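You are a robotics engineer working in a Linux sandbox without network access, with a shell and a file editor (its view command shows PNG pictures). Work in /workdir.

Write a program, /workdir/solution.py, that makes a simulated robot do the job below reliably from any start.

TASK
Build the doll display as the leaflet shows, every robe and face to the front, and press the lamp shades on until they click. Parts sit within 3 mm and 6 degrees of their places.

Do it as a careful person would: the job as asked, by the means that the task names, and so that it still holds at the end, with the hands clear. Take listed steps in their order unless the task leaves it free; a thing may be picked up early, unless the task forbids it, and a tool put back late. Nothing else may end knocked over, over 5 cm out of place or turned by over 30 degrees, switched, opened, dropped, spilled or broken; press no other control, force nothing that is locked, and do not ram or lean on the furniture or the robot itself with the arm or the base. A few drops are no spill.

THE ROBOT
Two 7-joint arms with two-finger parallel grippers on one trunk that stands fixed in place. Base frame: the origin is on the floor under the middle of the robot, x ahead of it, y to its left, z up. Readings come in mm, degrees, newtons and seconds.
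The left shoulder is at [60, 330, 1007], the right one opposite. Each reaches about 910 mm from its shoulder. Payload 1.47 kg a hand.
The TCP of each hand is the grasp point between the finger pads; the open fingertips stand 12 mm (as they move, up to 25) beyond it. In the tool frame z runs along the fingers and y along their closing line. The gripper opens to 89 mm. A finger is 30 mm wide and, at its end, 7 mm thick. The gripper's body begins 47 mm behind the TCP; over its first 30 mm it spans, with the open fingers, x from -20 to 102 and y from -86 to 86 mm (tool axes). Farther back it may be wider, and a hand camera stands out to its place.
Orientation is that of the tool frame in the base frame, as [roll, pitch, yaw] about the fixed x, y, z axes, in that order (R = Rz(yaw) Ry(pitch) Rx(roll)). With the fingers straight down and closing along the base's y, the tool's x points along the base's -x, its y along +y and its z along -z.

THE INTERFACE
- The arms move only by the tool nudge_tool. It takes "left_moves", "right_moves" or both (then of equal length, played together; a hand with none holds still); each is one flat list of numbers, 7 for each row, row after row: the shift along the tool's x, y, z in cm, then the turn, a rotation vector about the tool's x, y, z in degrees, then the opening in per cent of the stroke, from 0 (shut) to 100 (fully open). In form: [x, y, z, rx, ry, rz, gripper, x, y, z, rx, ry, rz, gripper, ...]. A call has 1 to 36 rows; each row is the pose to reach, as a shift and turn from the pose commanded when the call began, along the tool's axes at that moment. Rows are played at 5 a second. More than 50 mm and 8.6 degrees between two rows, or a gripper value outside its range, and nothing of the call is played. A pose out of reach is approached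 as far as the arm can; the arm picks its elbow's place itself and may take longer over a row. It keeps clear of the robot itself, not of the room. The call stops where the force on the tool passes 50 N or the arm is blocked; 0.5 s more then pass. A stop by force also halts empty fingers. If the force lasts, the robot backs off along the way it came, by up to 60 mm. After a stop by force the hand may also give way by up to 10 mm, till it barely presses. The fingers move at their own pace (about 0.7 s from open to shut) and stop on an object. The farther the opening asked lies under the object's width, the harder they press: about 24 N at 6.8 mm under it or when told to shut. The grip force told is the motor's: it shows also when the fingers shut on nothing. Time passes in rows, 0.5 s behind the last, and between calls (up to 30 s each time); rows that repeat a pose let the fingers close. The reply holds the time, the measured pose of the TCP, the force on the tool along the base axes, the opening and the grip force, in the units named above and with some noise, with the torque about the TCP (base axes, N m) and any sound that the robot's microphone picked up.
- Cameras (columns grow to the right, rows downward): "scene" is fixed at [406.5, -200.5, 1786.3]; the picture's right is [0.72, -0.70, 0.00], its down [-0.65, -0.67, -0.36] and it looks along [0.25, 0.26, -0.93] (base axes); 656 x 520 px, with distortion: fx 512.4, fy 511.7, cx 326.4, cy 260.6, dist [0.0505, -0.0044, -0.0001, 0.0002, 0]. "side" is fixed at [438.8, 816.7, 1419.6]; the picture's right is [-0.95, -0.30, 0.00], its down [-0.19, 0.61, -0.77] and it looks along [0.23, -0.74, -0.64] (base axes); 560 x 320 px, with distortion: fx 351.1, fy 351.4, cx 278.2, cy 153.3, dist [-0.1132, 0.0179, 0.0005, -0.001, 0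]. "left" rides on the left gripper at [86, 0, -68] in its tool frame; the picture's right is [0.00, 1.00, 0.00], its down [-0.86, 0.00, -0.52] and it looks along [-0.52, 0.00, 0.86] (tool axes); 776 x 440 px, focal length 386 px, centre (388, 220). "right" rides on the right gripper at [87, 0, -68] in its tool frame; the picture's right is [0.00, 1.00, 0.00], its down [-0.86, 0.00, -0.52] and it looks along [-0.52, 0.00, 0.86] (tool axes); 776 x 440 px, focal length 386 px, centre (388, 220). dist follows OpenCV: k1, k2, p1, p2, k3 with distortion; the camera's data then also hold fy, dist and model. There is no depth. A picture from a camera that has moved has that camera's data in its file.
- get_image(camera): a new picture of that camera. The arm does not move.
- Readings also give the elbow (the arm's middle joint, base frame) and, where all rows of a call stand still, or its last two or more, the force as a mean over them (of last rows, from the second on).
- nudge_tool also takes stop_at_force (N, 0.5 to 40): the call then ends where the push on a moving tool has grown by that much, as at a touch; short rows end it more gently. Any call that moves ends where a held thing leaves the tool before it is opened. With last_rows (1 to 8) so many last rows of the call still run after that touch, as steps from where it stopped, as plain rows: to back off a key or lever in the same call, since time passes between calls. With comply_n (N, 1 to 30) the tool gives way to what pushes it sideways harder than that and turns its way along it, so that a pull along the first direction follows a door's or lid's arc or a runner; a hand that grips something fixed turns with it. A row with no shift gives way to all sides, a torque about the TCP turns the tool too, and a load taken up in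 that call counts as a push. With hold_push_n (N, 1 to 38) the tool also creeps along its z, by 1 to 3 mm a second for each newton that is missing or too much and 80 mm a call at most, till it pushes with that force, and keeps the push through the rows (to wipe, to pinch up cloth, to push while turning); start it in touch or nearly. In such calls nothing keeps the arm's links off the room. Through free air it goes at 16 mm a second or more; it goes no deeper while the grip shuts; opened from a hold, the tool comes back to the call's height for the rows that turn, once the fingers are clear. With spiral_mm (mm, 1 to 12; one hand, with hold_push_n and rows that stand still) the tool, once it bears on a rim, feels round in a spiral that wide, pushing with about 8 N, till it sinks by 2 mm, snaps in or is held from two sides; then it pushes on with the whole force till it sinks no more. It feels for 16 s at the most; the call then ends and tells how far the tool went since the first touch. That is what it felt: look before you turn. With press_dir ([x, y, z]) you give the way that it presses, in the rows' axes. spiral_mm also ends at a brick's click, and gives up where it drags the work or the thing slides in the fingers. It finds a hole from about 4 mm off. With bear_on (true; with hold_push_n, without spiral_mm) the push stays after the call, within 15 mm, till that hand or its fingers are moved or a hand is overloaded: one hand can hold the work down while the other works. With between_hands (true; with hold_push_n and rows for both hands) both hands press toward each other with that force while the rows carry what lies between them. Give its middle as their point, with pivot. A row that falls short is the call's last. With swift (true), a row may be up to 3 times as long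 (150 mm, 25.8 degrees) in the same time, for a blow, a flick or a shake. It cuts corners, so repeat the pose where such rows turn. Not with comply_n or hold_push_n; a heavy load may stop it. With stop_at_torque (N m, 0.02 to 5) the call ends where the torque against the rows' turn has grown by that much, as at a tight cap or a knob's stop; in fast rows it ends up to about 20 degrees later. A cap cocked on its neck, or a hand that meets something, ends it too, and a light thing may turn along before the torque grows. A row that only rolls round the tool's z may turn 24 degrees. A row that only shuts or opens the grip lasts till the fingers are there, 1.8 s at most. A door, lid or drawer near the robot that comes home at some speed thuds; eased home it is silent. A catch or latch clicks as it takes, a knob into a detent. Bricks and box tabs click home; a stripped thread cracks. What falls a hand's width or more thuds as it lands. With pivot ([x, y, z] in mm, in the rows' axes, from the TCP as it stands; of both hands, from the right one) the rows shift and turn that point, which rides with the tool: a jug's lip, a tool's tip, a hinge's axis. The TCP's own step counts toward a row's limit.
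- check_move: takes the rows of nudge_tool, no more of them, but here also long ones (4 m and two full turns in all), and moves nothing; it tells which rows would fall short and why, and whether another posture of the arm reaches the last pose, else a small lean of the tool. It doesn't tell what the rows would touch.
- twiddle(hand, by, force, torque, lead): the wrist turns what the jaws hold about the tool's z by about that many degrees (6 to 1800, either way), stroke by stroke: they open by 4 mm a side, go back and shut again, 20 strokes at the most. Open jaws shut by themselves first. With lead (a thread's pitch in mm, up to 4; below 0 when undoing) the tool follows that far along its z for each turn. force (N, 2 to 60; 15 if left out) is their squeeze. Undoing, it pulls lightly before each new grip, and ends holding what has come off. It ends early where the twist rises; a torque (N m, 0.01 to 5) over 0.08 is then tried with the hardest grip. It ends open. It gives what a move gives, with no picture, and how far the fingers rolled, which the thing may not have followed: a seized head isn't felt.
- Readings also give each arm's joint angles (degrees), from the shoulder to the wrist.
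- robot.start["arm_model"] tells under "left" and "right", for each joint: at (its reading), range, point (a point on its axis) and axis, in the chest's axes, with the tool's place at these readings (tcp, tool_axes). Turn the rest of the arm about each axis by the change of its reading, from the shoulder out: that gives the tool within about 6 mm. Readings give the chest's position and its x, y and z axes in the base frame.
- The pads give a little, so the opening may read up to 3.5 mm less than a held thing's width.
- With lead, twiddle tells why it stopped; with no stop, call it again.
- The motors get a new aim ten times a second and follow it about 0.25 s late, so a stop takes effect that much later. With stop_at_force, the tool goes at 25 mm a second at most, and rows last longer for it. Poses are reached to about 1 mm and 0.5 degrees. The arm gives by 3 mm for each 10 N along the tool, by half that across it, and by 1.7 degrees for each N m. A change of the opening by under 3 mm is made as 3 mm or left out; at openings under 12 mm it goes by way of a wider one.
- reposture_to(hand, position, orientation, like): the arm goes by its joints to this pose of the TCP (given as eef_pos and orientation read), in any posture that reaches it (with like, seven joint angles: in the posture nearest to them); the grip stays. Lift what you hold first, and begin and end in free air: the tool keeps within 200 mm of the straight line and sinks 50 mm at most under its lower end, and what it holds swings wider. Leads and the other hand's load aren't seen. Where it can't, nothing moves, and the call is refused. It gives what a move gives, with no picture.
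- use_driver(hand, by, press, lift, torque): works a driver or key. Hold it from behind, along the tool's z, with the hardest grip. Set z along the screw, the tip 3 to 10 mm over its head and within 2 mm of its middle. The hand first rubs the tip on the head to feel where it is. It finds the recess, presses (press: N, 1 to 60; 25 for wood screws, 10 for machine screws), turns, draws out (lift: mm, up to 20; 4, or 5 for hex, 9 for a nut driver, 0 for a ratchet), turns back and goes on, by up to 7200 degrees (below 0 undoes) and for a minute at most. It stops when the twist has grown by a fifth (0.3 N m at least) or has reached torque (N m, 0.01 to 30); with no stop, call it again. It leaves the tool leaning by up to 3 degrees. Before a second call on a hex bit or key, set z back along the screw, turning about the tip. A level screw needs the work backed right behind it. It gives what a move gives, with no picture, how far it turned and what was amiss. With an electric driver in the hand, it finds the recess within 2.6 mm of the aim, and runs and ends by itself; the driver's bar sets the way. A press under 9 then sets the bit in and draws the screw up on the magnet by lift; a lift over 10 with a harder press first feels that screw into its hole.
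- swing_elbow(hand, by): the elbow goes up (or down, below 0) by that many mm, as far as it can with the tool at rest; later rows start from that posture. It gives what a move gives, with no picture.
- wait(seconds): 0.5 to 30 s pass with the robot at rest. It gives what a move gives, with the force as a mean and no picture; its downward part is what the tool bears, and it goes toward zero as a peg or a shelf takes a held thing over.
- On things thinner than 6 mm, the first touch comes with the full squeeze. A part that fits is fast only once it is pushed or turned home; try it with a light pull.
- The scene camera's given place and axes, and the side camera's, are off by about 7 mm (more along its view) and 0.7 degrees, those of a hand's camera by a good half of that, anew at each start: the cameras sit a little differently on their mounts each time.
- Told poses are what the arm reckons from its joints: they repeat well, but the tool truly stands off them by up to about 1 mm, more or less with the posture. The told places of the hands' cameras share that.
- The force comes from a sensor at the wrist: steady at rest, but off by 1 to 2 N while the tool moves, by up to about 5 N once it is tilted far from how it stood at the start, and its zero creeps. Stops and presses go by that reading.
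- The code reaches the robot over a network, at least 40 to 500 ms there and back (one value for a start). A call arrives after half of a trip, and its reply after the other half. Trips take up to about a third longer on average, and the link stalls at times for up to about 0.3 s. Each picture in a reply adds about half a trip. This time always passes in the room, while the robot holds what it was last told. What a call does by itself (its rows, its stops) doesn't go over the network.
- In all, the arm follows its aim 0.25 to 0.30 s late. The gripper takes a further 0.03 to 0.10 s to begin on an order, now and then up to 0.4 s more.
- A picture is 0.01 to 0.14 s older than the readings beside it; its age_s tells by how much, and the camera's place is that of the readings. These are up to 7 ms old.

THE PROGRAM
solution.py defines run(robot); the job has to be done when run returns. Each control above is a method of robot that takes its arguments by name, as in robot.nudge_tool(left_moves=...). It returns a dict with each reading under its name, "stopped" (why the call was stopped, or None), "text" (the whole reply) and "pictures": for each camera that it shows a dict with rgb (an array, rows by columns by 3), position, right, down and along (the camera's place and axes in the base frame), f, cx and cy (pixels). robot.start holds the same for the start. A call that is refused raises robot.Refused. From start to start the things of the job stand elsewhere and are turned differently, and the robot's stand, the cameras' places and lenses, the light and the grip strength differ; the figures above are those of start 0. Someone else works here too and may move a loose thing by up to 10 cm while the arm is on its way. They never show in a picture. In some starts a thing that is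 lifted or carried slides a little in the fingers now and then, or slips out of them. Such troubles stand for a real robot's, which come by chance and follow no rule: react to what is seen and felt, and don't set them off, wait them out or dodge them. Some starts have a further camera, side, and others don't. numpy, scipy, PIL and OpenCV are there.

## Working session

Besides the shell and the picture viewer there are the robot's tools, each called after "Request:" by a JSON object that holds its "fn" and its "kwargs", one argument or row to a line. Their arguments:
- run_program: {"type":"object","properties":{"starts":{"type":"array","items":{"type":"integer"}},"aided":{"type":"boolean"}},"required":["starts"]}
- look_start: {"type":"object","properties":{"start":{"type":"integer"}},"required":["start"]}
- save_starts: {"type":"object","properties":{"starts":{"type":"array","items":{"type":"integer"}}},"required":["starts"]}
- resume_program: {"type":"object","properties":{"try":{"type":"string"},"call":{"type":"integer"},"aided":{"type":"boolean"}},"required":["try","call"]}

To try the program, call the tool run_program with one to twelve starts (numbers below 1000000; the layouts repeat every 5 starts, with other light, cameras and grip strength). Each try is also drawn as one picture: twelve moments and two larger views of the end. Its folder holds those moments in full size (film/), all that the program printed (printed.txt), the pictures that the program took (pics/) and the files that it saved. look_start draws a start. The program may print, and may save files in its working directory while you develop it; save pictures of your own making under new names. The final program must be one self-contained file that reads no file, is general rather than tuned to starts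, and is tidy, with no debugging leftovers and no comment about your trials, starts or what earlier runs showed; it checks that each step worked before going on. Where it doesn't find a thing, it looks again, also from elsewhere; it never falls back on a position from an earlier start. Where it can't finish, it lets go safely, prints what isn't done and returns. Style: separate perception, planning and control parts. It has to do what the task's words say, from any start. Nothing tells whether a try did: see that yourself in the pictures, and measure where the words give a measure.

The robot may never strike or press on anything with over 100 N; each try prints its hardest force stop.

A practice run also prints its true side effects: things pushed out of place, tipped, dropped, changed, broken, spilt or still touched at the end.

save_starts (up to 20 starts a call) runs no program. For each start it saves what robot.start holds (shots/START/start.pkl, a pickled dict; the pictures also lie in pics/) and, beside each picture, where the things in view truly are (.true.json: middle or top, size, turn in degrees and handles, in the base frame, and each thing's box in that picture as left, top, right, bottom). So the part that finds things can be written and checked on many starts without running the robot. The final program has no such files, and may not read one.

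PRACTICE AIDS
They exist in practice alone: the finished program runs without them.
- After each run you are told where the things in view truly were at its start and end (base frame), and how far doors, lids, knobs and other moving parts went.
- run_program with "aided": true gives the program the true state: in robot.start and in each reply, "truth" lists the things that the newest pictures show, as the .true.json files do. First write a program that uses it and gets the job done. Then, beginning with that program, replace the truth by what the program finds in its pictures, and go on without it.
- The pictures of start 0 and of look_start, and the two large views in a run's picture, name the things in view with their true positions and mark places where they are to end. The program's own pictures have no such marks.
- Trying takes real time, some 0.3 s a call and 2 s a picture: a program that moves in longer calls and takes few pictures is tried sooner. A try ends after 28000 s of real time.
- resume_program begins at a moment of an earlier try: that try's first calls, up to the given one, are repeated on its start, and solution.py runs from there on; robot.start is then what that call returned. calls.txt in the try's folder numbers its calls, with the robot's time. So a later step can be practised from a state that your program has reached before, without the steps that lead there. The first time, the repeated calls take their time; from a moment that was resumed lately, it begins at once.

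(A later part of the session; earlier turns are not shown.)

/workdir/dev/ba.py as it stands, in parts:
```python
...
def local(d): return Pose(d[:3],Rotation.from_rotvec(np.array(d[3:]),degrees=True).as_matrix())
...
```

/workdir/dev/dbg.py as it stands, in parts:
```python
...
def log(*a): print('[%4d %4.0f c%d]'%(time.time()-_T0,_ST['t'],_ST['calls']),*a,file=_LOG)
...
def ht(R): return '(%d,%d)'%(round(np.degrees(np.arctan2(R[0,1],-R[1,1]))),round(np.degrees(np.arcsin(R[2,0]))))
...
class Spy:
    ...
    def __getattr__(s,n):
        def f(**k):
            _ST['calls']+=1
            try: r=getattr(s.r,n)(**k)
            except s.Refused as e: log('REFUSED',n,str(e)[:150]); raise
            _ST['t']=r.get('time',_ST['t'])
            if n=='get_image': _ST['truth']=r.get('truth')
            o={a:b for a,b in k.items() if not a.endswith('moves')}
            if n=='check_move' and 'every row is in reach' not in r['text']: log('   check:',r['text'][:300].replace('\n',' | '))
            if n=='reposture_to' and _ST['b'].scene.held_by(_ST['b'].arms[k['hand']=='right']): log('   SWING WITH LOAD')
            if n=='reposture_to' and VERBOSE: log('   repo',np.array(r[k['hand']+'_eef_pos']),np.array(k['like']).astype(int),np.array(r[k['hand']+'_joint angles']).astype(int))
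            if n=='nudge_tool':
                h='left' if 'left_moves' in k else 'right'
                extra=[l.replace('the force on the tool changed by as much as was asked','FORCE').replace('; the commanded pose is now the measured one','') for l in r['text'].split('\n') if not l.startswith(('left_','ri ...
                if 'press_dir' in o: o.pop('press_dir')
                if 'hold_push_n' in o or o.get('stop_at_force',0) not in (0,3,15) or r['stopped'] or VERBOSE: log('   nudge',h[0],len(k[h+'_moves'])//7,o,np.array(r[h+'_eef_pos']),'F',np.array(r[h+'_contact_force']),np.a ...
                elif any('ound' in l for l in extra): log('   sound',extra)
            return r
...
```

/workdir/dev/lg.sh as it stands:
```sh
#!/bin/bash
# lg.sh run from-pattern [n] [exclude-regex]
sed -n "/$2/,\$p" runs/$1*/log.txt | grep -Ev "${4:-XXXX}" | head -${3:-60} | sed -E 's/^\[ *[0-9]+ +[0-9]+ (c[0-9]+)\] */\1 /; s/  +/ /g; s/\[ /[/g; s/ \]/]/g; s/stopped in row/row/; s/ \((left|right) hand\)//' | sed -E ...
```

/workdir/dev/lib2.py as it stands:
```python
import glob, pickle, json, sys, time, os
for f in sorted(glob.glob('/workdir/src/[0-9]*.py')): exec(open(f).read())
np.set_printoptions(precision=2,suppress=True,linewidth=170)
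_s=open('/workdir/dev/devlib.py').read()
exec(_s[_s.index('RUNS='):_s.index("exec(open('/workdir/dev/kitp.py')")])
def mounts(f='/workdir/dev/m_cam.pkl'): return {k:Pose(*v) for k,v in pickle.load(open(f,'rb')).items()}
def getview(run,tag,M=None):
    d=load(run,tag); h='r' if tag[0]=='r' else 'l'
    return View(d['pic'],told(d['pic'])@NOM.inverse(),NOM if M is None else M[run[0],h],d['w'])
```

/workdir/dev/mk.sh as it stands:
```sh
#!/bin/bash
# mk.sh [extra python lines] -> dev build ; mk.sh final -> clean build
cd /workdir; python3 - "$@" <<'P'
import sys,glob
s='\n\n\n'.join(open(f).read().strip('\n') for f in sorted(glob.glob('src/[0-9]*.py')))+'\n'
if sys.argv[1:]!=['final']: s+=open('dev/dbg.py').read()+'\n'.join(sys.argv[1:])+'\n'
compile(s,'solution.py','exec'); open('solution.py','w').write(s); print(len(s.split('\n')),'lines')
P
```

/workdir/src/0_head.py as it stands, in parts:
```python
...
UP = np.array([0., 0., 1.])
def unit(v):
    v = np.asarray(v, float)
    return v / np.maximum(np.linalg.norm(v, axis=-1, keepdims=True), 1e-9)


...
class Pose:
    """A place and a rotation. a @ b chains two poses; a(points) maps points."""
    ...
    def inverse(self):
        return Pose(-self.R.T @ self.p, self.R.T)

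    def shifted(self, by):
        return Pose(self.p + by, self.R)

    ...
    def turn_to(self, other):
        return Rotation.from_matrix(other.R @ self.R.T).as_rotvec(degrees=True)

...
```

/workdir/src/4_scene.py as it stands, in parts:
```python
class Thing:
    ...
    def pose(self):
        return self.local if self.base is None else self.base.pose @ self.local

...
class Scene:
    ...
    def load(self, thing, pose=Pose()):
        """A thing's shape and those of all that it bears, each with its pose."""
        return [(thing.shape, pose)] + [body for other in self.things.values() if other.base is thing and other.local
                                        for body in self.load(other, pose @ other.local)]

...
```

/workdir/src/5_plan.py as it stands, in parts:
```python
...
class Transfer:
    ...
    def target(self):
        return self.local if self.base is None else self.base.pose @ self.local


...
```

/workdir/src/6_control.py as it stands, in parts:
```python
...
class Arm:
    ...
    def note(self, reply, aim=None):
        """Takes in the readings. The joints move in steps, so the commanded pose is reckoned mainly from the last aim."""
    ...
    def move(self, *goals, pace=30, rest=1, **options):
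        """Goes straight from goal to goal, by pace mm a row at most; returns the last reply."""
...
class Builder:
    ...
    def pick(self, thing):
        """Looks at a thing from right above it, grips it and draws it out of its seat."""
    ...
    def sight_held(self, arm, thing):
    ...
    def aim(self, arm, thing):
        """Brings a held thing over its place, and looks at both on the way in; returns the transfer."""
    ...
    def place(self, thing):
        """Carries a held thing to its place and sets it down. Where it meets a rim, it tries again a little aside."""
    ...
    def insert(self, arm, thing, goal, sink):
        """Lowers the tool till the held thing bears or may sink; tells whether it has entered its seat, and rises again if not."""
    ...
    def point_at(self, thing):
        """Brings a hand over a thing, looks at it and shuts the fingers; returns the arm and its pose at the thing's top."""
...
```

Request:
{"fn": "run_program", "kwargs": {
  "starts": [1,0],
  "aided": true
}}

```text
start 1: the program ran to its end; ended at 805 s after 528 calls; force stops 0; side effects: doll screen1 is still touched; picture: runs/025_start1/film.png
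truly, at the start (base frame, mm): black dais middle [729.0, 48.0, 755.0], turned -88.0 degrees; red step middle [563.0, 41.0, 765.0], turned -97.0 degrees; gold screen leaf middle [702.0, 354.0, 823.0], turned 4.0 degrees; gold screen leaf middle [705.0, 309.0, 823.0], turned 4.0 degrees; gold screen leaf middle [709.0, 256.0, 823.0], turned 4.0 degrees; blue doll body middle [822.0, -155.0, 763.0], turned -72.0 degrees; tall-hatted doll head middle [694.0, -243.0, 779.0], turned -94.0 degrees; purple doll body middle [614.0, -245.0, 763.0], turned -119.0 degrees; crowned doll head middle [691.0, -187.0, 773.0], turned -76.0 degrees; pink doll body middle [814.0, -265.0, 760.0], turned -77.0 degrees; bare doll head middle [748.0, -268.0, 771.0], turned -103.0 degrees; yellow doll body middle [558.0, -162.0, 760.0], turned -117.0 degrees; bare doll head middle [741.0, -156.0, 771.0], turned -67.0 degrees; green doll body middle [624.0, -327.0, 760.0], turned -97.0 degrees; bare doll head middle [745.0, -212.0, 771.0], turned -85.0 degrees; black lamp stem middle [568.0, 281.0, 785.0], turned -109.0 degrees
truly, at the end (base frame, mm): black dais middle [729.0, 49.0, 755.0], turned -88.0 degrees; red step middle [755.0, 51.0, 785.0], turned -88.0 degrees; gold screen leaf middle [793.0, 142.0, 823.0], turned 92.0 degrees; gold screen leaf middle [791.0, 52.0, 843.0], turned 92.0 degrees; gold screen leaf middle [801.0, -38.0, 823.0], turned 92.0 degrees; blue doll body middle [754.0, 93.0, 823.0], turned -87.0 degrees; tall-hatted doll head middle [754.0, 93.0, 863.0], turned -88.0 degrees; purple doll body middle [757.0, 8.0, 823.0], turned -86.0 degrees; crowned doll head middle [757.0, 8.0, 856.0], turned -87.0 degrees; pink doll body middle [814.0, -265.0, 760.0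], turned -77.0 degrees; bare doll head middle [748.0, -268.0, 771.0], turned -103.0 degrees; yellow doll body middle [558.0, -162.0, 760.0], turned -117.0 degrees; bare doll head middle [741.0, -156.0, 771.0], turned -67.0 degrees; green doll body middle [624.0, -327.0, 760.0], turned -97.0 degrees; bare doll head middle [745.0, -212.0, 771.0], turned -85.0 degrees; black lamp stem middle [760.0, -59.0, 823.0], turned -83.0 degrees
purple body: the purple body isn't where it was
middle leaf: the dais isn't where it was
middle leaf: the dais isn't where it was
ENOUGH

start 0: the program ran to its end; ended at 678 s after 439 calls; force stops 0; side effects: none; picture: runs/025_start0/film.png
truly, at the start (base frame, mm): black dais middle [715.0, 64.0, 755.0], turned -92.0 degrees; red step middle [560.0, 69.0, 765.0], turned -80.0 degrees; gold screen leaf middle [724.0, 365.0, 823.0], turned -2.0 degrees; gold screen leaf middle [723.0, 320.0, 823.0], turned -2.0 degrees; gold screen leaf middle [722.0, 267.0, 823.0], turned -2.0 degrees; blue doll body middle [823.0, -136.0, 763.0], turned -93.0 degrees; tall-hatted doll head middle [694.0, -215.0, 779.0], turned -94.0 degrees; purple doll body middle [571.0, -243.0, 763.0], turned -109.0 degrees; crowned doll head middle [690.0, -159.0, 773.0], turned -76.0 degrees; pink doll body middle [827.0, -226.0, 760.0], turned -59.0 degrees; bare doll head middle [747.0, -240.0, 771.0], turned -103.0 degrees; yellow doll body middle [557.0, -154.0, 760.0], turned -117.0 degrees; bare doll head middle [741.0, -128.0, 771.0], turned -67.0 degrees; green doll body middle [551.0, -315.0, 760.0], turned -94.0 degrees; bare doll head middle [744.0, -184.0, 771.0], turned -85.0 degrees; black lamp stem middle [594.0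, 355.0, 785.0], turned -90.0 degrees
truly, at the end (base frame, mm): black dais middle [715.0, 64.0, 755.0], turned -92.0 degrees; red step middle [741.0, 62.0, 785.0], turned -92.0 degrees; gold screen leaf middle [724.0, 365.0, 823.0], turned -2.0 degrees; gold screen leaf middle [723.0, 320.0, 823.0], turned -2.0 degrees; gold screen leaf middle [721.0, 264.0, 823.0], turned -2.0 degrees; blue doll body middle [743.0, 104.0, 823.0], turned -92.0 degrees; tall-hatted doll head middle [743.0, 104.0, 863.0], turned -94.0 degrees; purple doll body middle [739.0, 20.0, 823.0], turned -92.0 degrees; crowned doll head middle [739.0, 20.0, 856.0], turned -93.0 degrees; pink doll body middle [827.0, -226.0, 760.0], turned -59.0 degrees; bare doll head middle [747.0, -240.0, 771.0], turned -103.0 degrees; yellow doll body middle [557.0, -154.0, 760.0], turned -117.0 degrees; bare doll head middle [741.0, -128.0, 771.0], turned -67.0 degrees; green doll body middle [551.0, -315.0, 760.0], turned -94.0 degrees; bare doll head middle [744.0, -184.0, 771.0], turned -85.0 degrees; black lamp stem middle [737.0, -47.0, 823.0], turned -56.0 degrees
Not done: left shade
right shade: it wasn't seen
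right shade: it wasn't seen
right shade: it wasn't seen
ENOUGH
```

```bash
cd /workdir; for r in 025 026; do tail -1 runs/$r*/log.txt; grep weight runs/$r*/log.txt | sed 's/.*weight//' | tr '\n' ';'; done
```

```text
 step 2.30; blue body 0.50; purple body 0.60; hatted head -0.10; crowned head 0.20; right stem -0.20; left stem 0.10; left shade -0.10; step 2.00; blue body 0.80; purple body 0.30; hatted head 0.30; crowned head 0.10; right stem 0.20; left stem 0.40; left shade 0.30; right shade 0.50; right leaf 0.70; left leaf 0.40; middle leaf 0.40;tail: option used in invalid context -- 1
tail: cannot open 'runs/026*/log.txt' for reading: No such file or directory
grep: runs/026*/log.txt: No such file or directory
```

```bash
cd /workdir && ls -d runs/025*; for r in runs/025*; do tail -n1 $r/log.txt; done; W=175 dev/lg.sh 025_start1 "===== purple" 16 "fingers|look|find .* True"; echo; W=175 dev/lg.sh 025_start1 "===== right leaf" 75 "fingers|find .* True|look"
```

```text
runs/025_start0
runs/025_start1
[ 701  678 c439] END
[ 819  804 c528] END
c143 ===== purple body
c143 plan purple body left (-21,45) (11,45) step [757. 8.2 800.] 2.4 grip [-4.7 -0.7 28.3] [180. -45. 9.]
c150 fit purple body [33] FAIL 0.11/22 d [-2.7 -2.1 0.1] [0. 0. -0.] at [610.9 -247.5 740.1] [0. 0. -30.] 
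c150 fit purple body [33] FAIL 0.11/22 d [-2.7 -2.1 0.1] [0. 0. -0.] at [610.9 -247.5 740.1] [0. 0. -30.] 
c150 PRINT purple body: the purple body isn't where it was
c203 plan purple body right (-6,45) (29,45) step [756.5 8.6 800.] 2.2 grip [-4.3 -2.2 28.3] [180. -45. 27.]
c209 fit purple body [46] OK 0.82/184 d [0.8 0.3 -0.] [-0. 0. 0.2] at [553.2 -247.3 740.] [-0. 0. -33.1] TRUE d[-0.2 0.3] foot 740 yaw -31 tilt 0
c212 fit purple body [47] OK 0.91/225 d [-0.3 0.5 -0.] [-0. -0. 0.9] at [552.9 -246.8 740.] [-0. -0. -32.1] TRUE d[0.1 -0.3] foot 740 yaw -31 tilt 0
c215 weight purple body 0.30
c216 fit purple body held [48] OK 0.88/211 d [0.1 0.2 -0.] [-0.2 -0.1 -0.1] at [552.9 -247.4 758.2] [-0.2 -0.1 -32.2] TRUE d[0.1 0.3] foot 758 yaw -30 tilt 0
c219 fit purple body held [49] OK 0.87/207 d [-0.1 -0. 0.1] [-0.1 0.1 0.1] at [721.8 -11.2 821.2] [-0.1 0.1 2.] TRUE d[0.2 0.2] foot 821 yaw 4 tilt 0
c219 fit step [49] OK 0.88/187 d [0.5 0.1 -1.2] [-0. -0. 0.2] at [755.4 50.7 758.8] [-0. -0. 2.4] TRUE d[-0.4 0.3] foot 760 yaw 2 tilt 0
c223 fit purple body held [50] OK 0.89/212 d [-0. 0. 0.1] [0. 0.1 0.1] at [757.3 8.8 816.9] [-0.1 0.1 2.6] TRUE d[-0.3 0.2] foot 817 yaw 4 tilt 0
c223 fit step [49, 50] OK 0.80/272 d [-0. -1. -0.2] [-0. 0. -0.1] at [755.4 49.7 759.8] [-0. 0. 2.3] TRUE d[-0.4 1.3] foot 760 yaw 2 tilt 0
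c223 insert purple body goal [753.1 5.3 828.4]
c225 nudge r 24 {'saf': 6} [753.2 5.8 828.5] F [0.4 -0.3 0.6] w50.3 row 19: FORCE

c404 ===== right leaf
c404 plan right leaf left (-86,39) (2,45) dais [801.2 -37.4 746.] -177.6 grip [-1.7 0. 152.6] [180. -45. 180.]
c411 fit right leaf [92] OK 0.98/270 d [0.5 0.5 0.7] [0. 0.3 0.] at [709.1 261.1 746.7] [0.1 -6.1 94.2] TRUE d[0.2 0.1] foot 746 yaw 94 tilt 6
c414 fit right leaf [93] OK 0.95/384 d [0.1 -0. -0.] [0. -0.1 0.] at [709.1 261.1 746.] [0.1 -6.2 94.2] TRUE d[0.1 0.3] foot 746 yaw 94 tilt 6
c417 weight right leaf 0.70
c418 fit right leaf held [94] OK 0.94/437 d [0. 0.6 0.1] [-0. -0.5 -0.1] at [709.6 260.4 767.3] [-0.2 -0.4 94.1] TRUE d[0.6 0.2] foot 767 yaw 94 tilt 1
c421 fit right leaf held [95] OK 0.89/413 d [-0.1 -0.1 -0.2] [0. 0. -0.] at [761.2 -40.1 896.6] [-0.1 0.3 -177.8] TRUE d[0.2 0.2] foot 897 yaw -178 tilt 0
c421 fit dais [95] OK 0.83/128 d [-0.5 -0.1 -0.] [-0. 0. 0.] at [728.9 49.5 740.] [-0. 0. 2.4] TRUE d[0.1 -0.5] foot 740 yaw 2 tilt 0
c425 fit right leaf held [96] OK 0.89/412 d [0.2 0.1 -0.1] [-0. 0.1 0.] at [800.7 -37.5 766.1] [-0.2 0.1 -177.7] TRUE d[-0.6 -0.2] foot 766 yaw -178 tilt 0
c425 fit dais [95, 96] OK 0.82/229 d [0.2 -0. -0.] [-0. 0. -0.] at [729.1 49.5 740.] [-0. 0. 2.4] TRUE d[-0.1 -0.5] foot 740 yaw 2 tilt 0
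c425 insert right leaf goal [801.6 -37.1 899.5]
c427 nudge l 26 {'saf': 6} [801.8 -37.2 899.5] F [1.5 1. 0.3] w85.8 row 21: FORCE
c427 inserted, tool-goal [0.2 -0.1 -0.] F [1.5 1. 0.3]
c430 fit right leaf [97] OK 0.80/229 d [0.2 -0. -0.] [0. -0.1 0.1] at [801.1 -37.8 746.] [0.1 -0.1 -177.6] TRUE d[-0.3 -0.2] foot 746 yaw -178 tilt 0
c430 PLACED right leaf seated True turn -0.0
c430 ===== left leaf
c430 plan left leaf left (-86,34) (2,30) dais [793.5 142. 746.] -177.6 grip [-4.1 0. 151.9] [180. -30. 180.]
c436 fit left leaf [98] OK 0.99/314 d [0. 0.1 0.] [0. 0.1 -0.1] at [702.7 350.6 746.] [-0.1 3.7 94.1] TRUE d[-0.2 -0.7] foot 746 yaw 94 tilt 4
c439 fit left leaf [99] OK 0.92/403 d [-0.1 -0.1 0.] [0. -0.1 0.] at [702.6 350.5 746.] [-0.1 3.6 94.1] TRUE d[-0.1 -0.4] foot 746 yaw 94 tilt 4
c442 weight left leaf 0.40
c443 fit left leaf held [100] OK 0.94/470 d [0. -0.3 -0.] [0. 0.1 -0.] at [702.1 349.5 767.4] [0.2 0.4 94.1] TRUE d[-0.3 -0.1] foot 767 yaw 94 tilt 1
c446 fit left leaf held [101] OK 0.88/438 d [0.1 -0. -0.2] [0. 0.1 0.] at [753.8 139.5 905.] [0.1 0.2 -177.7] TRUE d[-0.5 0.3] foot 905 yaw -178 tilt 0
c446 fit dais [101] OK 0.85/100 d [0. 0.4 -0.] [0. -0. -0.] at [729.4 49.6 740.] [0. -0. 2.4] TRUE d[-0.4 -0.6] foot 740 yaw 2 tilt 0
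c450 fit left leaf held [102] OK 0.86/428 d [0.2 -0. -0.1] [0. 0.1 0.] at [793.7 142.1 766.3] [0.2 0.2 -177.7] TRUE d[-0.4 -0.4] foot 766 yaw -178 tilt 0
c450 fit dais [101, 102] OK 0.62/151 d [-0.1 0.2 -0.] [0. 0. -0.] at [729.2 49.8 740.] [0. 0. 2.3] TRUE d[-0.2 -0.8] foot 740 yaw 2 tilt 0
c450 insert left leaf goal [797.4 142.7 898.8]
c452 nudge l 26 {'saf': 6} [797.8 142.6 898.4] F [1. 0.6 0.3] w85.8 row 21: FORCE
c452 inserted, tool-goal [0.4 -0.1 -0.4] F [1. 0.6 0.3]
c455 fit left leaf [103] OK 0.74/226 d [-0.3 0.3 -0.] [0.1 -2. 1.] at [793.4 143.1 745.6] [-0.1 -2.1 -176.8] TRUE d[-0.3 -1.1] foot 746 yaw -178 tilt 2
c455 PLACED left leaf seated True turn 0.9
c461 fit left leaf [104] OK 0.97/216 d [-0. -0. 0.] [-0.1 -0.3 -0.6] at [793.4 143.1 746.] [0. 1.8 2.6] TRUE d[0.2 -1.2] foot 746 yaw -178 tilt 2
c468 fit left leaf [105] OK 0.89/266 d [0.3 -0.1 -0.3] [0. -0.3 -0.3] at [793.7 143. 745.7] [0. -0.3 2.3] TRUE d[-0.4 -1.] foot 746 yaw -178 tilt 0
c468 PLACED left leaf seated True turn -0.1
c468 ===== middle leaf
c468 plan middle leaf left (-86,34) (2,33) dais [797.7 53.1 753.] -177.7 grip [-4.9 0. 158.6] [180. -30. 180.]
c474 fit middle leaf [106] OK 1.00/317 d [-0.3 -0.2 0.] [-0. 0.1 -0.3] at [705.5 305.4 746.] [0.1 3.8 94.1] TRUE d[-0.3 -0.6] foot 746 yaw 94 tilt 4
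c477 fit middle leaf [107] OK 0.98/407 d [-0. -0.1 0.] [-0. 0. 0.] at [705.5 305.4 746.] [0.1 3.8 94.2] TRUE d[-0.2 -0.5] foot 746 yaw 94 tilt 4
c480 weight middle leaf 0.40
c481 fit middle leaf held [108] OK 1.00/469 d [0.3 -0.8 -0.3] [-0. 0.2 -0.3] at [706.3 304.7 767.1] [-0.2 0.3 93.9] TRUE d[-0. -0.1] foot 767 yaw 94 tilt 0
c481 plan middle leaf left (-86,30) (3,33) dais [797.7 53.1 753.] -177.7 grip [-4.6 -0.1 159.2] [179.8 -29.8 -179.7]
c484 fit middle leaf held [109] OK 0.92/432 d [0. 0.1 -0.2] [-0. 0. -0.1] at [758.6 52.3 903.6] [-0.6 3.4 -177.8] TRUE d[-0.1 -0.3] foot 903 yaw -178 tilt 3
c484 fit dais [109] OK 0.68/65 d [-0.5 -0.1 -0.] [0. -0. 0.] at [729. 50.2 740.] [0. -0. 2.4] TRUE d[0. -1.2] foot 740 yaw 2 tilt 0
c484 plan middle leaf left (2,33) (3,33) dais [797.2 53.1 753.] -177.6 grip [-4.7 -0.1 159.4] [179.8 -29.7 -179.6]
c488 fit middle leaf held [110] OK 0.84/396 d [0.2 -0.1 -0.1] [0. 0. -0.] at [797.3 52.9 765.4] [-0. 3. -177.5] TRUE d[-0.3 -0.7] foot 766 yaw -177 tilt 3
c488 fit dais [109, 110] FAIL 0.57/94 d [-1.4 -0.4 -0.5] [0. 0. -0.] at [727.6 49.8 739.5] [0. 0. 2.4] TRUE d[1.4 -0.8] foot 740 yaw 2 tilt 0
c488 fit dais [109, 110] FAIL 0.57/94 d [-1.4 -0.4 -0.5] [0. 0. -0.] at [727.6 49.8 739.5] [0. 0. 2.4] TRUE d[1.4 -0.8] foot 740 yaw 2 tilt 0
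c488 PRINT middle leaf: the dais isn't where it was
c491 SWING WITH LOAD
c517 find left shade False
c517 find green tree False
c517 find pink tree False
c518 fit middle leaf held [117] OK 0.80/368 d [-1.9 -0.1 -1.1] [-0. -0.7 0.2] at [416.7 399.6 922.3] [-0.1 -10.3 180.] TRUE d[0.4 0.5] foot 921 yaw -180 tilt 10
c518 plan middle leaf left (0,20) (2,34) dais [796.9 51.6 753.] -177.8 grip [-4.3 -0.1 160.9] [179.8 -30.4 -179.8]
c524 fit middle leaf held [118] OK 0.92/422 d [0. -0. -0.6] [0. 0.1 -0.1] at [756.6 50.5 903.2] [-0.1 4.1 -177.9] TRUE d[-0.1 -0.1] foot 903 yaw -178 tilt 4
c524 fit dais [118] OK 0.82/53 d [0.3 0.2 -0.] [0. 0. 0.] at [728.9 49.2 740.] [0. 0. 2.2] TRUE d[0.1 -0.2] foot 740 yaw 2 tilt 0
c524 plan middle leaf left (2,34) (2,34) dais [797.2 51.8 753.] -177.8 grip [-4.5 -0.1 161.5] [179.8 -30.3 -179.8]
c528 fit middle leaf held [119] OK 0.87/398 d [0.1 0. -0.2] [0. 0. 0.] at [796.5 52.6 765.] [-0.2 4. -177.8] TRUE d[-0.1 -0.1] foot 765 yaw -178 tilt 4
c528 fit dais [118, 119] FAIL 0.57/78 d [-1.5 0.6 -0.5] [0. 0. 0.1] at [727.4 49.8 739.5] [0. 0. 2.4] TRUE d[1.6 -0.8] foot 740 yaw 2 tilt 0
c528 fit dais [118, 119] FAIL 0.57/78 d [-1.5 0.6 -0.5] [0. 0. 0.1] at [727.4 49.8 739.5] [0. 0. 2.4] TRUE d[1.6 -0.8] foot 740 yaw 2 tilt 0
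c528 PRINT middle leaf: the dais isn't where it was
c528 PRINT ENOUGH
c528 END
```

```bash
cd /workdir && grep -m25 "find" runs/025_start0/log.txt | grep False; W=175 dev/lg.sh 025_start0 "===== left shade" 45 "find .* True|look"
```

```text
[  61   64 c51]   find right shade False
c237 ===== left shade
c237 plan left shade right (4,45) (25,45) left stem [745.5 171.7 850.] -11.3 grip [-4.9 -3.6 31.7] [180. -45. 36.]
c244 fit left shade [57] OK 1.00/173 d [0.3 0.1 0.] [-0. 0. -0.1] at [769. -351.8 740.] [-0. 0. -32.] 
c247 fit left shade [58] OK 0.99/243 d [0.2 0.4 0.] [-0. -0. 0.] at [769.1 -351.4 740.] [-0. -0. -32.] 
c249 fingers 0 w34.4 [763.7 -351.7 771.8] F [0.4 0.5 0.1]
c250 weight left shade -0.10
c251 fit left shade held [59] OK 0.97/210 d [-0.2 0.1 0.3] [-0.2 0.3 -0.] at [768.9 -351.4 757.7] [-0.2 0.3 -32.1] 
c254 fit left shade held [60] OK 1.00/218 d [0.1 0.1 0.4] [0.1 -0.3 0.] at [709.4 154.6 866.2] [0.2 -0.1 -11.4] 
c254 fit left stem [60] OK 1.00/58 d [0.3 0.3 0.] [-0. 0. 0.] at [745.9 172. 787.] [-0. 0. -2.2] 
c258 fit left shade held [61] OK 0.94/206 d [0.1 0. 0.2] [0.1 -0.2 -0.] at [745.9 171.9 866.3] [0.2 -0.2 -11.4] 
c258 fit left stem [60, 61] OK 1.00/56 d [0. 0. 0.] [-0. -0. 0.] at [745.9 172. 787.] [-0. -0. -2.2] 
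c258 insert left shade goal [740.9 169.8 880.9]
c260 nudge r 23 {'saf': 6} [740.9 169.9 883.3] F [-0.3 0.5 0.5] w34.4 row 17: FORCE
c260 inserted, tool-goal [0. 0.1 2.4] F [-0.3 0.5 0.5]
c261 fingers 44 w44.4 [741. 169.9 883.3] F [0.1 0.6 -0.4]
c263 fit left shade [62] OK 1.00/178 d [-0.1 -0.1 0.] [0. 0.3 0.] at [745.9 172.1 852.5] [0.1 0. -11.1] 
c263 PLACED left shade seated True turn 0.0
c270 fit left shade [63] OK 0.99/137 d [-0.2 -0. 0.] [-0. -0.1 -0.] at [745.7 172.1 850.] [-0. -0.1 -2.2] 
c271 fingers 0 w0.0 [739.2 172.9 937.5] F [-1.1 -1.1 -1.3]
c273 nudge l 12 {'saf': 2} [738.8 171.7 913.9] F [-1.3 -0.8 -0.6] w0.0 row 6: FORCE
c274 nudge l 28 {'saf': 21} [739.9 172.2 913.6] F [-1.6 -1. 1.7] w0.0 row 21: FORCE
c276 fingers 44 w44.0 [738.3 172.1 931.4] F [-1.1 -1.1 -0.9]
c278 fit left shade [64] OK 0.99/154 d [0. -0.1 0.6] [-0. 0.1 0.] at [745.8 172. 850.6] [-0. 0.1 -2.1] 
c278 PLACED left shade seated True turn 0.0
c281 fit left shade [65] OK 1.00/140 d [0.3 0.2 1.9] [0.1 0.1 -0.] at [746. 172.1 851.9] [0.1 0.1 -2.1] 
c282 fingers 0 w0.0 [739. 172.6 937.] F [-1. -0.8 -1.4]
c284 nudge l 12 {'saf': 2} [739.3 172.2 914.] F [-1. -0.9 -0.5] w0.0 row 6: FORCE
c285 nudge l 31 {'saf': 23} [740.5 172. 913.7] F [-1.7 -1. 1.6] w0.0 row 23: FORCE
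c287 fingers 44 w44.0 [738.5 172.3 931.2] F [-1.3 -1.1 -1.3]
c289 fit left shade [66] OK 0.99/153 d [0. -0.1 0.6] [-0. 0.1 0.] at [746.1 172. 850.6] [-0. 0.1 -2.1] 
c289 PLACED left shade seated True turn 0.0
c292 fit left shade [67] OK 0.98/136 d [0. -0.2 0.1] [0. 0.1 -0.1] at [746.1 171.8 850.1] [0. 0.1 -2.2] 
c293 fingers 0 w0.0 [739.5 171.3 936.5] F [-1.1 -0.8 -1.2]
c295 nudge l 12 {'saf': 2} [739.4 172. 914.] F [-1.3 -0.8 -0.6] w0.0 row 6: FORCE
c296 nudge l 33 {'saf': 25} [740.7 171. 913.9] F [-1.2 -0.5 1.2] w0.0 row 24: FORCE
c298 fingers 44 w44.0 [739.4 171.9 930.3] F [-1. -1.1 -1.5]
c300 fit left shade [68] OK 1.00/157 d [0.2 0.1 2.3] [0.2 -0.1 0.] at [746.3 171.9 852.3] [0.2 -0.1 -2.2] 
c300 PLACED left shade seated True turn 0.0
c303 fit left shade [69] OK 1.00/141 d [-0.1 0. 1.6] [0.1 0. -0.] at [746.3 171.9 851.6] [0.1 0. -2.2] 
c304 fingers 0 w0.0 [739.3 171.9 936.6] F [-1.1 -1. -1.6]
c306 nudge l 12 {'saf': 2} [739.3 172. 914.] F [-1.1 -1.1 -0.6] w0.0 row 6: FORCE
c307 nudge l 36 {'saf': 27} [740.4 172.6 913.7] F [-1.5 -0.9 1.3] w0.0 row 26: FORCE
c309 fingers 44 w44.0 [739.4 171.6 930.7] F [-0.9 -1. -1.4]
c311 fit left shade [70] OK 1.00/156 d [0.3 0.2 2.5] [0.1 -0. 0.] at [746.5 172.1 852.5] [0.1 -0. -2.2] 
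c311 PLACED left shade seated True turn 0.0
```

```bash
cd /workdir && python3 dev/show.py 025_start1 109,110 0.8 2 && cp /tmp/a.png /tmp/b.png && python3 dev/show.py 025_start0 7,8,9,12 0.7 2 && python3 -c "
import cv2,numpy as np
a,b=cv2.imread('/tmp/a.png'),cv2.imread('/tmp/b.png'); w=max(a.shape[1],b.shape[1])
cv2.imwrite('/tmp/a.png',np.vstack([np.pad(x,((0,0),(0,w-x.shape[1]),(0,0))) for x in (b,a)]))"
```

```text
(no output)
```

View /tmp/a.png

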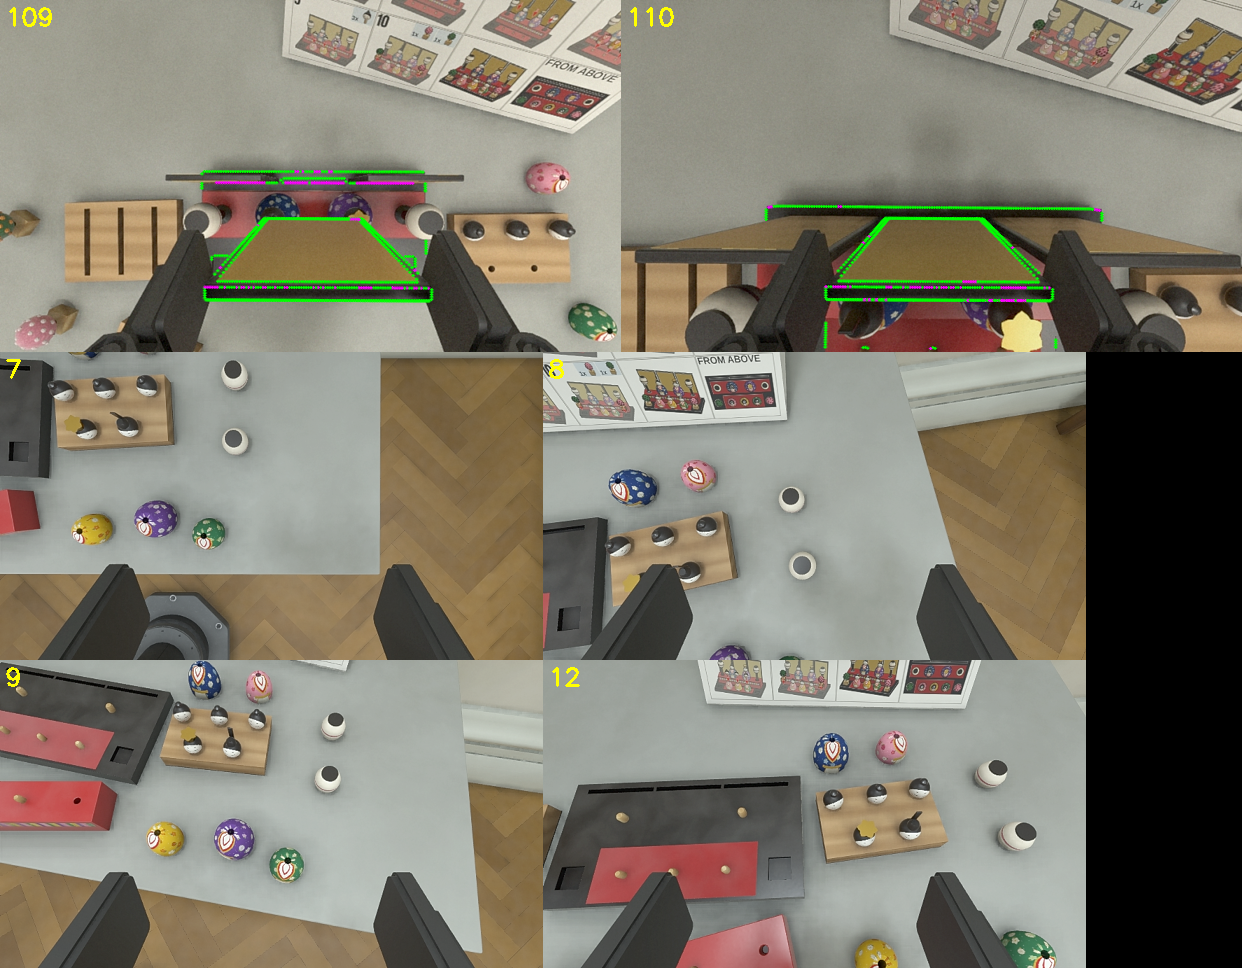

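```bash
cd /workdir && cat > /tmp/m.py <<'P'
def MAIN(b):
    t=b.scene.things['left shade']; b.pick(t); b.place(t)
    arm,touch=b.point_at(t)
    arm.move(touch.shifted(5*UP),pace=10); arm.move(touch.shifted(-8*UP),pace=1.2,stop_at_force=2)
    z0=arm.pose; f0=arm.force; log('touch',z0.p,f0,touch.p,ht(touch.R))
    way=-UP-0.18*unit(touch.R[:,0]*(1,1,0)); last=Pose()
    for d in range(4,48,4):
        step=z0.inverse()@z0.shifted(d*way); rel=last.inverse()@step; last=step
        r=arm.robot.nudge_tool(left_moves=[*rel.p/20,0,0,0,0]+[*rel.p/10,0,0,0,0]*4); arm.note(r)
        log('PR',d,arm.pose.p-z0.p,z0.turn_to(arm.pose),'F',arm.force-f0,r['left_wrist_torque'],'snap' in r['text'],r['stopped'])
        if d in (20,32): b.robot.get_image(camera='side')
        if 'snap' in r['text'] or arm.force[2]>40: break
P
sed -i 's/b.robot.get/arm.robot.get/' /tmp/m.py; dev/mk.sh "RESUME=('025_start0',237)" "$(cat /tmp/m.py)"
```

```text
1735 lines
```

Request:
{"fn": "resume_program", "kwargs": {
  "try": "025_start0",
  "call": 237,
  "aided": true
}}

```text
start 0: the program ran to its end; ended at 460 s after 50 calls; force stops 0; side effects: doll shade0 is still touched; picture: runs/026_start0/film.png
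truly, at the start (base frame, mm): black dais middle [715.0, 64.0, 755.0], turned -92.0 degrees; red step middle [560.0, 69.0, 765.0], turned -80.0 degrees; gold screen leaf middle [724.0, 365.0, 823.0], turned -2.0 degrees; gold screen leaf middle [723.0, 320.0, 823.0], turned -2.0 degrees; gold screen leaf middle [722.0, 267.0, 823.0], turned -2.0 degrees; blue doll body middle [823.0, -136.0, 763.0], turned -93.0 degrees; tall-hatted doll head middle [694.0, -215.0, 779.0], turned -94.0 degrees; purple doll body middle [571.0, -243.0, 763.0], turned -109.0 degrees; crowned doll head middle [690.0, -159.0, 773.0], turned -76.0 degrees; pink doll body middle [827.0, -226.0, 760.0], turned -59.0 degrees; bare doll head middle [747.0, -240.0, 771.0], turned -103.0 degrees; yellow doll body middle [557.0, -154.0, 760.0], turned -117.0 degrees; bare doll head middle [741.0, -128.0, 771.0], turned -67.0 degrees; green doll body middle [551.0, -315.0, 760.0], turned -94.0 degrees; bare doll head middle [744.0, -184.0, 771.0], turned -85.0 degrees; black lamp stem middle [594.0, 355.0, 785.0], turned -90.0 degrees
truly, at the end (base frame, mm): black dais middle [715.0, 64.0, 755.0], turned -92.0 degrees; red step middle [741.0, 62.0, 785.0], turned -92.0 degrees; gold screen leaf middle [724.0, 365.0, 823.0], turned -2.0 degrees; gold screen leaf middle [723.0, 320.0, 823.0], turned -2.0 degrees; gold screen leaf middle [721.0, 264.0, 823.0], turned -2.0 degrees; blue doll body middle [743.0, 104.0, 823.0], turned -92.0 degrees; tall-hatted doll head middle [743.0, 104.0, 862.0], turned -94.0 degrees; purple doll body middle [739.0, 20.0, 823.0], turned -92.0 degrees; crowned doll head middle [739.0, 20.0, 856.0], turned -93.0 degrees; pink doll body middle [827.0, -226.0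, 760.0], turned -59.0 degrees; bare doll head middle [747.0, -240.0, 771.0], turned -103.0 degrees; yellow doll body middle [557.0, -154.0, 760.0], turned -117.0 degrees; bare doll head middle [741.0, -128.0, 771.0], turned -67.0 degrees; green doll body middle [551.0, -315.0, 760.0], turned -94.0 degrees; bare doll head middle [744.0, -184.0, 771.0], turned -85.0 degrees; black lamp stem middle [737.0, -47.0, 823.0], turned -56.0 degrees
```

```bash
cd /workdir; W=170 dev/lg.sh 026 "insert" 30 "look"
```

```text
c259 insert left shade goal [739.7 169.1 880.9]
c261 nudge r 23 {'saf': 6} [739.8 169.4 883.] F [0.1 0.8 1.2] w34.4 row 18: FORCE
c261 inserted, tool-goal [0.1 0.3 2.1] F [0.1 0.8 1.2]
c262 fingers 44 w43.6 [740.3 168.9 883.] F [0.1 0.8 0.]
c264 fit left shade [6] OK 1.00/178 d [-0. 0.1 0.] [0. 0.2 0.] at [745.8 172.2 852.1] [0.1 0.1 -11.2] 
c264 PLACED left shade seated True turn 0.0
c271 fit left shade [7] OK 0.96/134 d [-0.6 -1.4 1.6] [0. 0.1 -0.] at [745.2 170.9 851.6] [0. 0.1 -2.3] 
c272 fingers 0 w0.0 [738.8 171.9 937.7] F [-1.3 -1.4 -1.2]
c274 nudge l 12 {'saf': 2} [738.4 171. 913.9] F [-1.3 -1. -0.3] w0.0 row 6: FORCE
c274 touch [738.4 171. 913.9] [-1.3 -1. -0.3] [738.3 171.2 912.3] (-2,45)
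c275 PR 4 [0.5 0.1 -0.2] [-0.1 -0.3 -0.1] F [-0.1 0. 3.9] [0.09, -0.28, 0.1] False None
c276 PR 8 [0.5 -0.5 -0.5] [-0.2 -0.7 0.1] F [-0.2 0.3 7.9] [0.1, -0.32, 0.09] False None
c277 PR 12 [0.4 -0.4 -0.5] [-0.3 -1. -0.1] F [-0.2 0. 10.7] [0.12, -0.32, 0.12] False None
c278 PR 16 [0.3 -0.7 -0.7] [-0.4 -1.4 -0.1] F [-0.3 0.2 14.4] [0.12, -0.38, 0.13] False None
c279 PR 20 [0.7 -0.8 -0.8] [-0.5 -1.7 -0.] F [-0.5 0.2 18.6] [0.1, -0.39, 0.11] False None
c281 PR 24 [0.8 -0.7 -0.9] [-0.7 -2.1 -0.] F [-0.5 0.2 22.] [0.07, -0.44, 0.08] False None
c282 PR 28 [0.5 -1.8 -1.2] [-0.8 -2.5 -0.] F [-0.4 0.7 26.] [0.09, -0.49, 0.1] False None
c283 PR 32 [0.9 -2. -1.3] [-0.9 -2.9 0.] F [-0.5 0.6 29.9] [0.08, -0.5, 0.09] False None
c285 PR 36 [1.4 -2.3 -1.4] [-1. -3.3 -0.] F [-0.8 0.4 33.4] [0.11, -0.58, 0.12] False None
c286 nudge l 5 {} [740.5 168.3 913.9] F [-1.6 -0.9 1.8] w0.0 stops so far: 1 | row 5: the arm was blocked
c286 PR 40 [2.1 -2.7 0.] [-1.1 -3.7 -0.1] F [-0.3 0.1 2.1] [0.11, -0.29, 0.12] False row 5: the arm was blocked; the commanded pose is now the measured one
c287 PR 44 [2.9 -2.4 -0.4] [-1.3 -4.2 -0.1] F [-0.5 0.1 5.6] [0.11, -0.36, 0.13] False None
c287 END
```

```bash
cd /workdir && grep -l snap runs/*/log.txt; for f in $(grep -l snap runs/01*/log.txt | head -3); do echo $f; grep -B7 -m1 "snap" $f | sed -E 's/^\[ *[0-9]+ +[0-9]+ (c[0-9]+)\] */\1 /; s/  +/ /g' | cut -c1-220; done; W=170 dev/lg.sh 025_start1 "===== left shade" 70 | grep -E "nudge|fit (left|right) shade \["; ls runs/026_start0 runs/026_start0/pics | head -40 | tr '\n' ' '
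```

```text
runs/019_start1/log.txt
runs/022_start1/log.txt
runs/024_start1/log.txt
runs/025_start1/log.txt
runs/019_start1/log.txt
c311 look 19 r [746.3 156.1 902.6] (30,45) w34.4 ag71
c311 fit left shade held [19] OK 0.79/160 d [ 0. 0.1 -0. ] [-0.2 -0.1 -0. ] at [751.3 159. 870.9] [ -0.2 -0.2 120. ] 
c311 fit left stem [18, 19] OK 1.00/56 d [ 0. 0. -0.6] [-0. -0. -0.5] at [750.3 159.3 786.4] [-0. -0. 1.6] TRUE d[-0.3 -0.4] foot 787 yaw -53 tilt 0
c311 insert left shade goal [745.4 156.6 881.8]
c314 nudge r 18 {'stop_at_force': 7} [745.3 156.7 884. ] F [ 0. -0.2 1. ] w34.4 stopped in row 18 (right hand): FORCE; the commanded pose now lies on the row's line, as far along as the tool got
c314 inserted, tool-goal [-0.1 0.1 2.2] F [ 0. -0.2 1. ]
c315 nudge r 10 {'hold_push_n': 12} [746.6 157.8 883.6] F [-1.6 -1.8 11.2] w34.4 
c316 nudge r 10 {'hold_push_n': 20} [747.9 158.3 882.3] F [-2.8 -2.9 19.9] w34.4 heard: snap
c330 fit left shade [76] OK 0.97/160 d [0.1 0.1 0.] [0. 0. 0.] at [820.2 -376.7 740.] [0. 0. 57.9] 
c333 fit left shade [77] OK 0.99/228 d [0. 0.3 0.] [-0. 0. 0.] at [820.2 -376.4 740.] [-0. 0. 57.9] 
c346 nudge r 23 {'saf': 6} [745.9 158.3 882.8] F [0. -0.2 0.8] w34.4 row 17: FORCE
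c349 fit left shade [81] OK 1.00/169 d [-0.1 -0.2 0.] [0.5 0.4 2.1] at [751. 161.2 851.7] [0.3 0.2 85.6] 
c356 fit left shade [82] OK 0.99/140 d [-0. 0.4 1.8] [0. 0.1 0.1] at [751. 161.6 851.8] [0. 0.1 4.7] 
c359 nudge l 12 {'saf': 2} [743.8 161. 914.] F [1.2 1.2 0.3] w0.0 row 4: FORCE
c360 nudge l 28 {'saf': 21} [745.4 160.8 912.6] F [0.9 1.1 2.5] w0.0 heard: snap | row 21: FORCE
c364 fit left shade [83] OK 0.96/149 d [0.3 -0.3 0.3] [0.1 0.1 0.] at [751.3 161.3 850.3] [0.1 0.1 4.7] 
c371 fit right shade [84] OK 0.99/164 d [0.2 0.4 0.] [0. 0. 0.] at [762.1 -362.8 740.] [0. 0. 83.9] 
c374 fit right shade [85] OK 0.99/229 d [0.1 0.3 0.] [0. 0. 0.] at [762.2 -362.5 740.] [0. 0. 83.9] 
c387 nudge r 23 {'saf': 6} [753.7 -58.8 882.2] F [-0.2 -0.2 0.9] w34.8 row 17: FORCE
c390 fit right shade [89] OK 0.98/165 d [-0. 0.1 0.] [0.1 0. -0.1] at [760.4 -58.7 851.3] [-0.2 0.2 83.4] 
c396 fit right shade [90] OK 0.95/146 d [-0.6 -0.7 2.2] [-0.6 1.2 0.7] at [759.9 -59.4 852.2] [-0.6 1.2 3.1] 
c399 nudge r 12 {'saf': 2} [753. -59.4 913.7] F [0.2 -0.1 0.6] w0.0 row 6: FORCE
c400 nudge r 28 {'saf': 21} [752.5 -58.9 912.3] F [-0.2 -0.2 2.5] w0.0 heard: snap | row 23: FORCE
c404 fit right shade [91] OK 0.97/166 d [0.2 0.2 0.5] [-0.1 0.2 0.] at [760.1 -59.2 850.5] [-0.1 0.2 3.2] 
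runs/026_start0: calls.txt film film.png fits.pkl log.txt mount_left.pkl mount_right.pkl pics printed.txt solution.py v001.pkl v002.pkl v003.pkl v004.pkl v005.pkl v006.pkl v007.pkl  runs/026_start0/pics: 272_left.json 272_left.png 280_right.json 280_right.png 283_right.json 283_right.png 288_right.json 288_right.png 291_right.json 291_right.png 295_right.json 295_right.png 301_right.json 301_right.png 308_left.json 308_left.png 318_side.json 318_side.png 322_side.json 322_side.png 
```

```bash
cd /workdir && python3 - <<'P'
import cv2,numpy as np,json
ims=[]
for n in ('318','322'):
    im=cv2.imread(f'runs/026_start0/pics/{n}_side.png'); j=json.load(open(f'runs/026_start0/pics/{n}_side.json'))
    p=np.array([746,172,860])-j['position']; u=j['cx']+j.get('f',351)*(p@j['right'])/(p@j['along']); v=j['cy']+j.get('f',351)*(p@j['down'])/(p@j['along'])
    u,v=int(u),int(v); ims.append(cv2.resize(im[v-45:v+45,u-45:u+45],None,fx=5,fy=5,interpolation=cv2.INTER_CUBIC))
im=cv2.imread('runs/026_start0/pics/308_left.png'); ims.append(cv2.resize(im[220:440,278:498],(450,450)))
cv2.imwrite('/tmp/a.png',np.hstack(ims))
P
```

```text
(no output)
```

View /tmp/a.png

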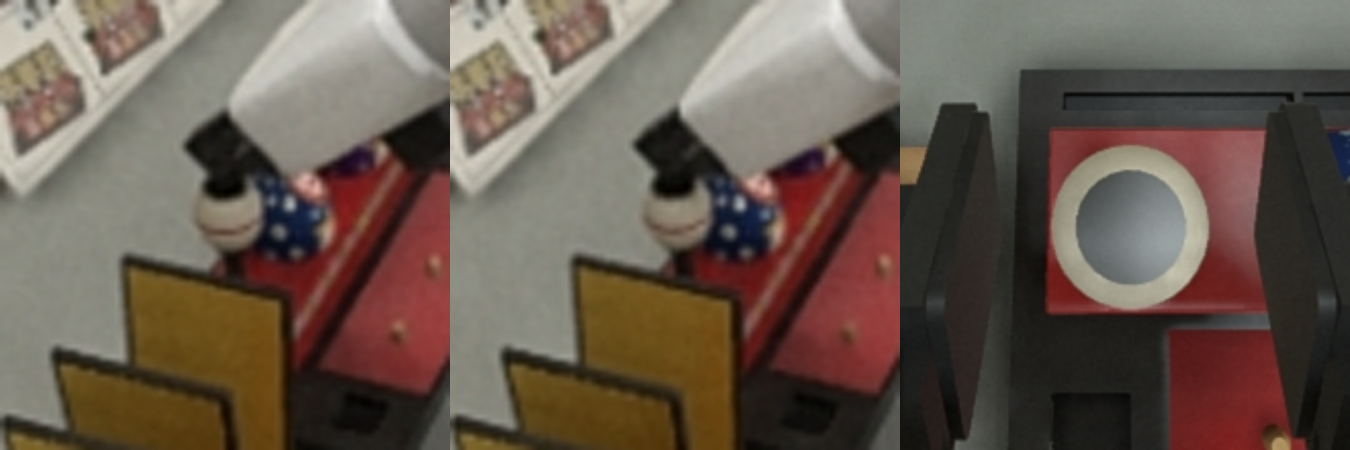

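```bash
cd /workdir && sed -i "s/elif any('ound' in l for l in extra)/elif any('heard' in l for l in extra)/" dev/dbg.py && cat > /tmp/m.py <<'P'
def MAIN(b):
    t=b.scene.things['left shade']; b.pick(t); arm=t.base
    for stem,spin in (('left stem',0),('right stem',0)):
        t.support=b.scene.things[stem]
        b.sight_held(arm,t); tr=b.aim(arm,t); goal=tr.target@t.local.inverse(); b.insert(arm,t,goal,0); z0=arm.pose; ok=False
        for f in (10,16,20,26,34):
            r=arm.move(rest=10,hold_push_n=f,press_dir=(arm.commanded.R.T@-UP).tolist())
            log('PR',stem,f,arm.pose.p-z0.p,z0.turn_to(arm.pose),r['text'].count('snap'))
            if 'snap' in r['text']: ok=True; break
        if ok: break
        arm.move(z0.shifted(25*UP),pace=3)
P
dev/mk.sh "RESUME=('025_start0',237)" "$(cat /tmp/m.py)"
```

```text
1734 lines
```

Request:
{"fn": "resume_program", "kwargs": {
  "try": "025_start0",
  "call": 237
}}

```text
start 0: the program ran to its end; ended at 426 s after 26 calls; force stops 0; side effects: doll shade0 is still touched; picture: runs/027_start0/film.png
truly, at the start (base frame, mm): black dais middle [715.0, 64.0, 755.0], turned -92.0 degrees; red step middle [560.0, 69.0, 765.0], turned -80.0 degrees; gold screen leaf middle [724.0, 365.0, 823.0], turned -2.0 degrees; gold screen leaf middle [723.0, 320.0, 823.0], turned -2.0 degrees; gold screen leaf middle [722.0, 267.0, 823.0], turned -2.0 degrees; blue doll body middle [823.0, -136.0, 763.0], turned -93.0 degrees; tall-hatted doll head middle [694.0, -215.0, 779.0], turned -94.0 degrees; purple doll body middle [571.0, -243.0, 763.0], turned -109.0 degrees; crowned doll head middle [690.0, -159.0, 773.0], turned -76.0 degrees; pink doll body middle [827.0, -226.0, 760.0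], turned -59.0 degrees; bare doll head middle [747.0, -240.0, 771.0], turned -103.0 degrees; yellow doll body middle [557.0, -154.0, 760.0], turned -117.0 degrees; bare doll head middle [741.0, -128.0, 771.0], turned -67.0 degrees; green doll body middle [551.0, -315.0, 760.0], turned -94.0 degrees; bare doll head middle [744.0, -184.0, 771.0], turned -85.0 degrees; black lamp stem middle [594.0, 355.0, 785.0], turned -90.0 degrees
truly, at the end (base frame, mm): black dais middle [715.0, 64.0, 755.0], turned -92.0 degrees; red step middle [741.0, 62.0, 786.0], turned -92.0 degrees; gold screen leaf middle [724.0, 365.0, 823.0], turned -2.0 degrees; gold screen leaf middle [723.0, 320.0, 823.0], turned -2.0 degrees; gold screen leaf middle [721.0, 264.0, 823.0], turned -2.0 degrees; blue doll body middle [743.0, 104.0, 823.0], turned -92.0 degrees; tall-hatted doll head middle [743.0, 104.0, 862.0], turned -94.0 degrees; purple doll body middle [739.0, 20.0, 824.0], turned -92.0 degrees; crowned doll head middle [739.0, 20.0, 856.0], turned -93.0 degrees; pink doll body middle [827.0, -226.0, 760.0], turned -59.0 degrees; bare doll head middle [747.0, -240.0, 771.0], turned -103.0 degrees; yellow doll body middle [557.0, -154.0, 760.0], turned -117.0 degrees; bare doll head middle [741.0, -128.0, 771.0], turned -67.0 degrees; green doll body middle [551.0, -315.0, 760.0], turned -94.0 degrees; bare doll head middle [744.0, -184.0, 771.0], turned -85.0 degrees; black lamp stem middle [737.0, -47.0, 824.0], turned -56.0 degrees
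```

```bash
cd /workdir; W=170 dev/lg.sh 027 "insert" 30 "look"
```

```text
c259 insert left shade goal [740.3 169.4 881.]
c261 nudge r 23 {'saf': 6} [740.5 169.8 883.3] F [0. 0.3 1.4] w34.4 row 17: FORCE
c261 inserted, tool-goal [0.2 0.4 2.3] F [0. 0.3 1.4]
c262 nudge r 10 {'hold_push_n': 10} [740.7 170.1 883.] F [-1. -0.8 9.7] w34.4 
c262 PR left stem 10 [0.2 0.3 -0.3] [0.2 -0.5 0.1] 0
c263 nudge r 10 {'hold_push_n': 16} [741.6 171.1 881.9] F [-1.1 -1.3 15.3] w34.4 heard: snap
c263 PR left stem 16 [1.1 1.3 -1.4] [0.5 -1. 0.1] 1
c263 END
```

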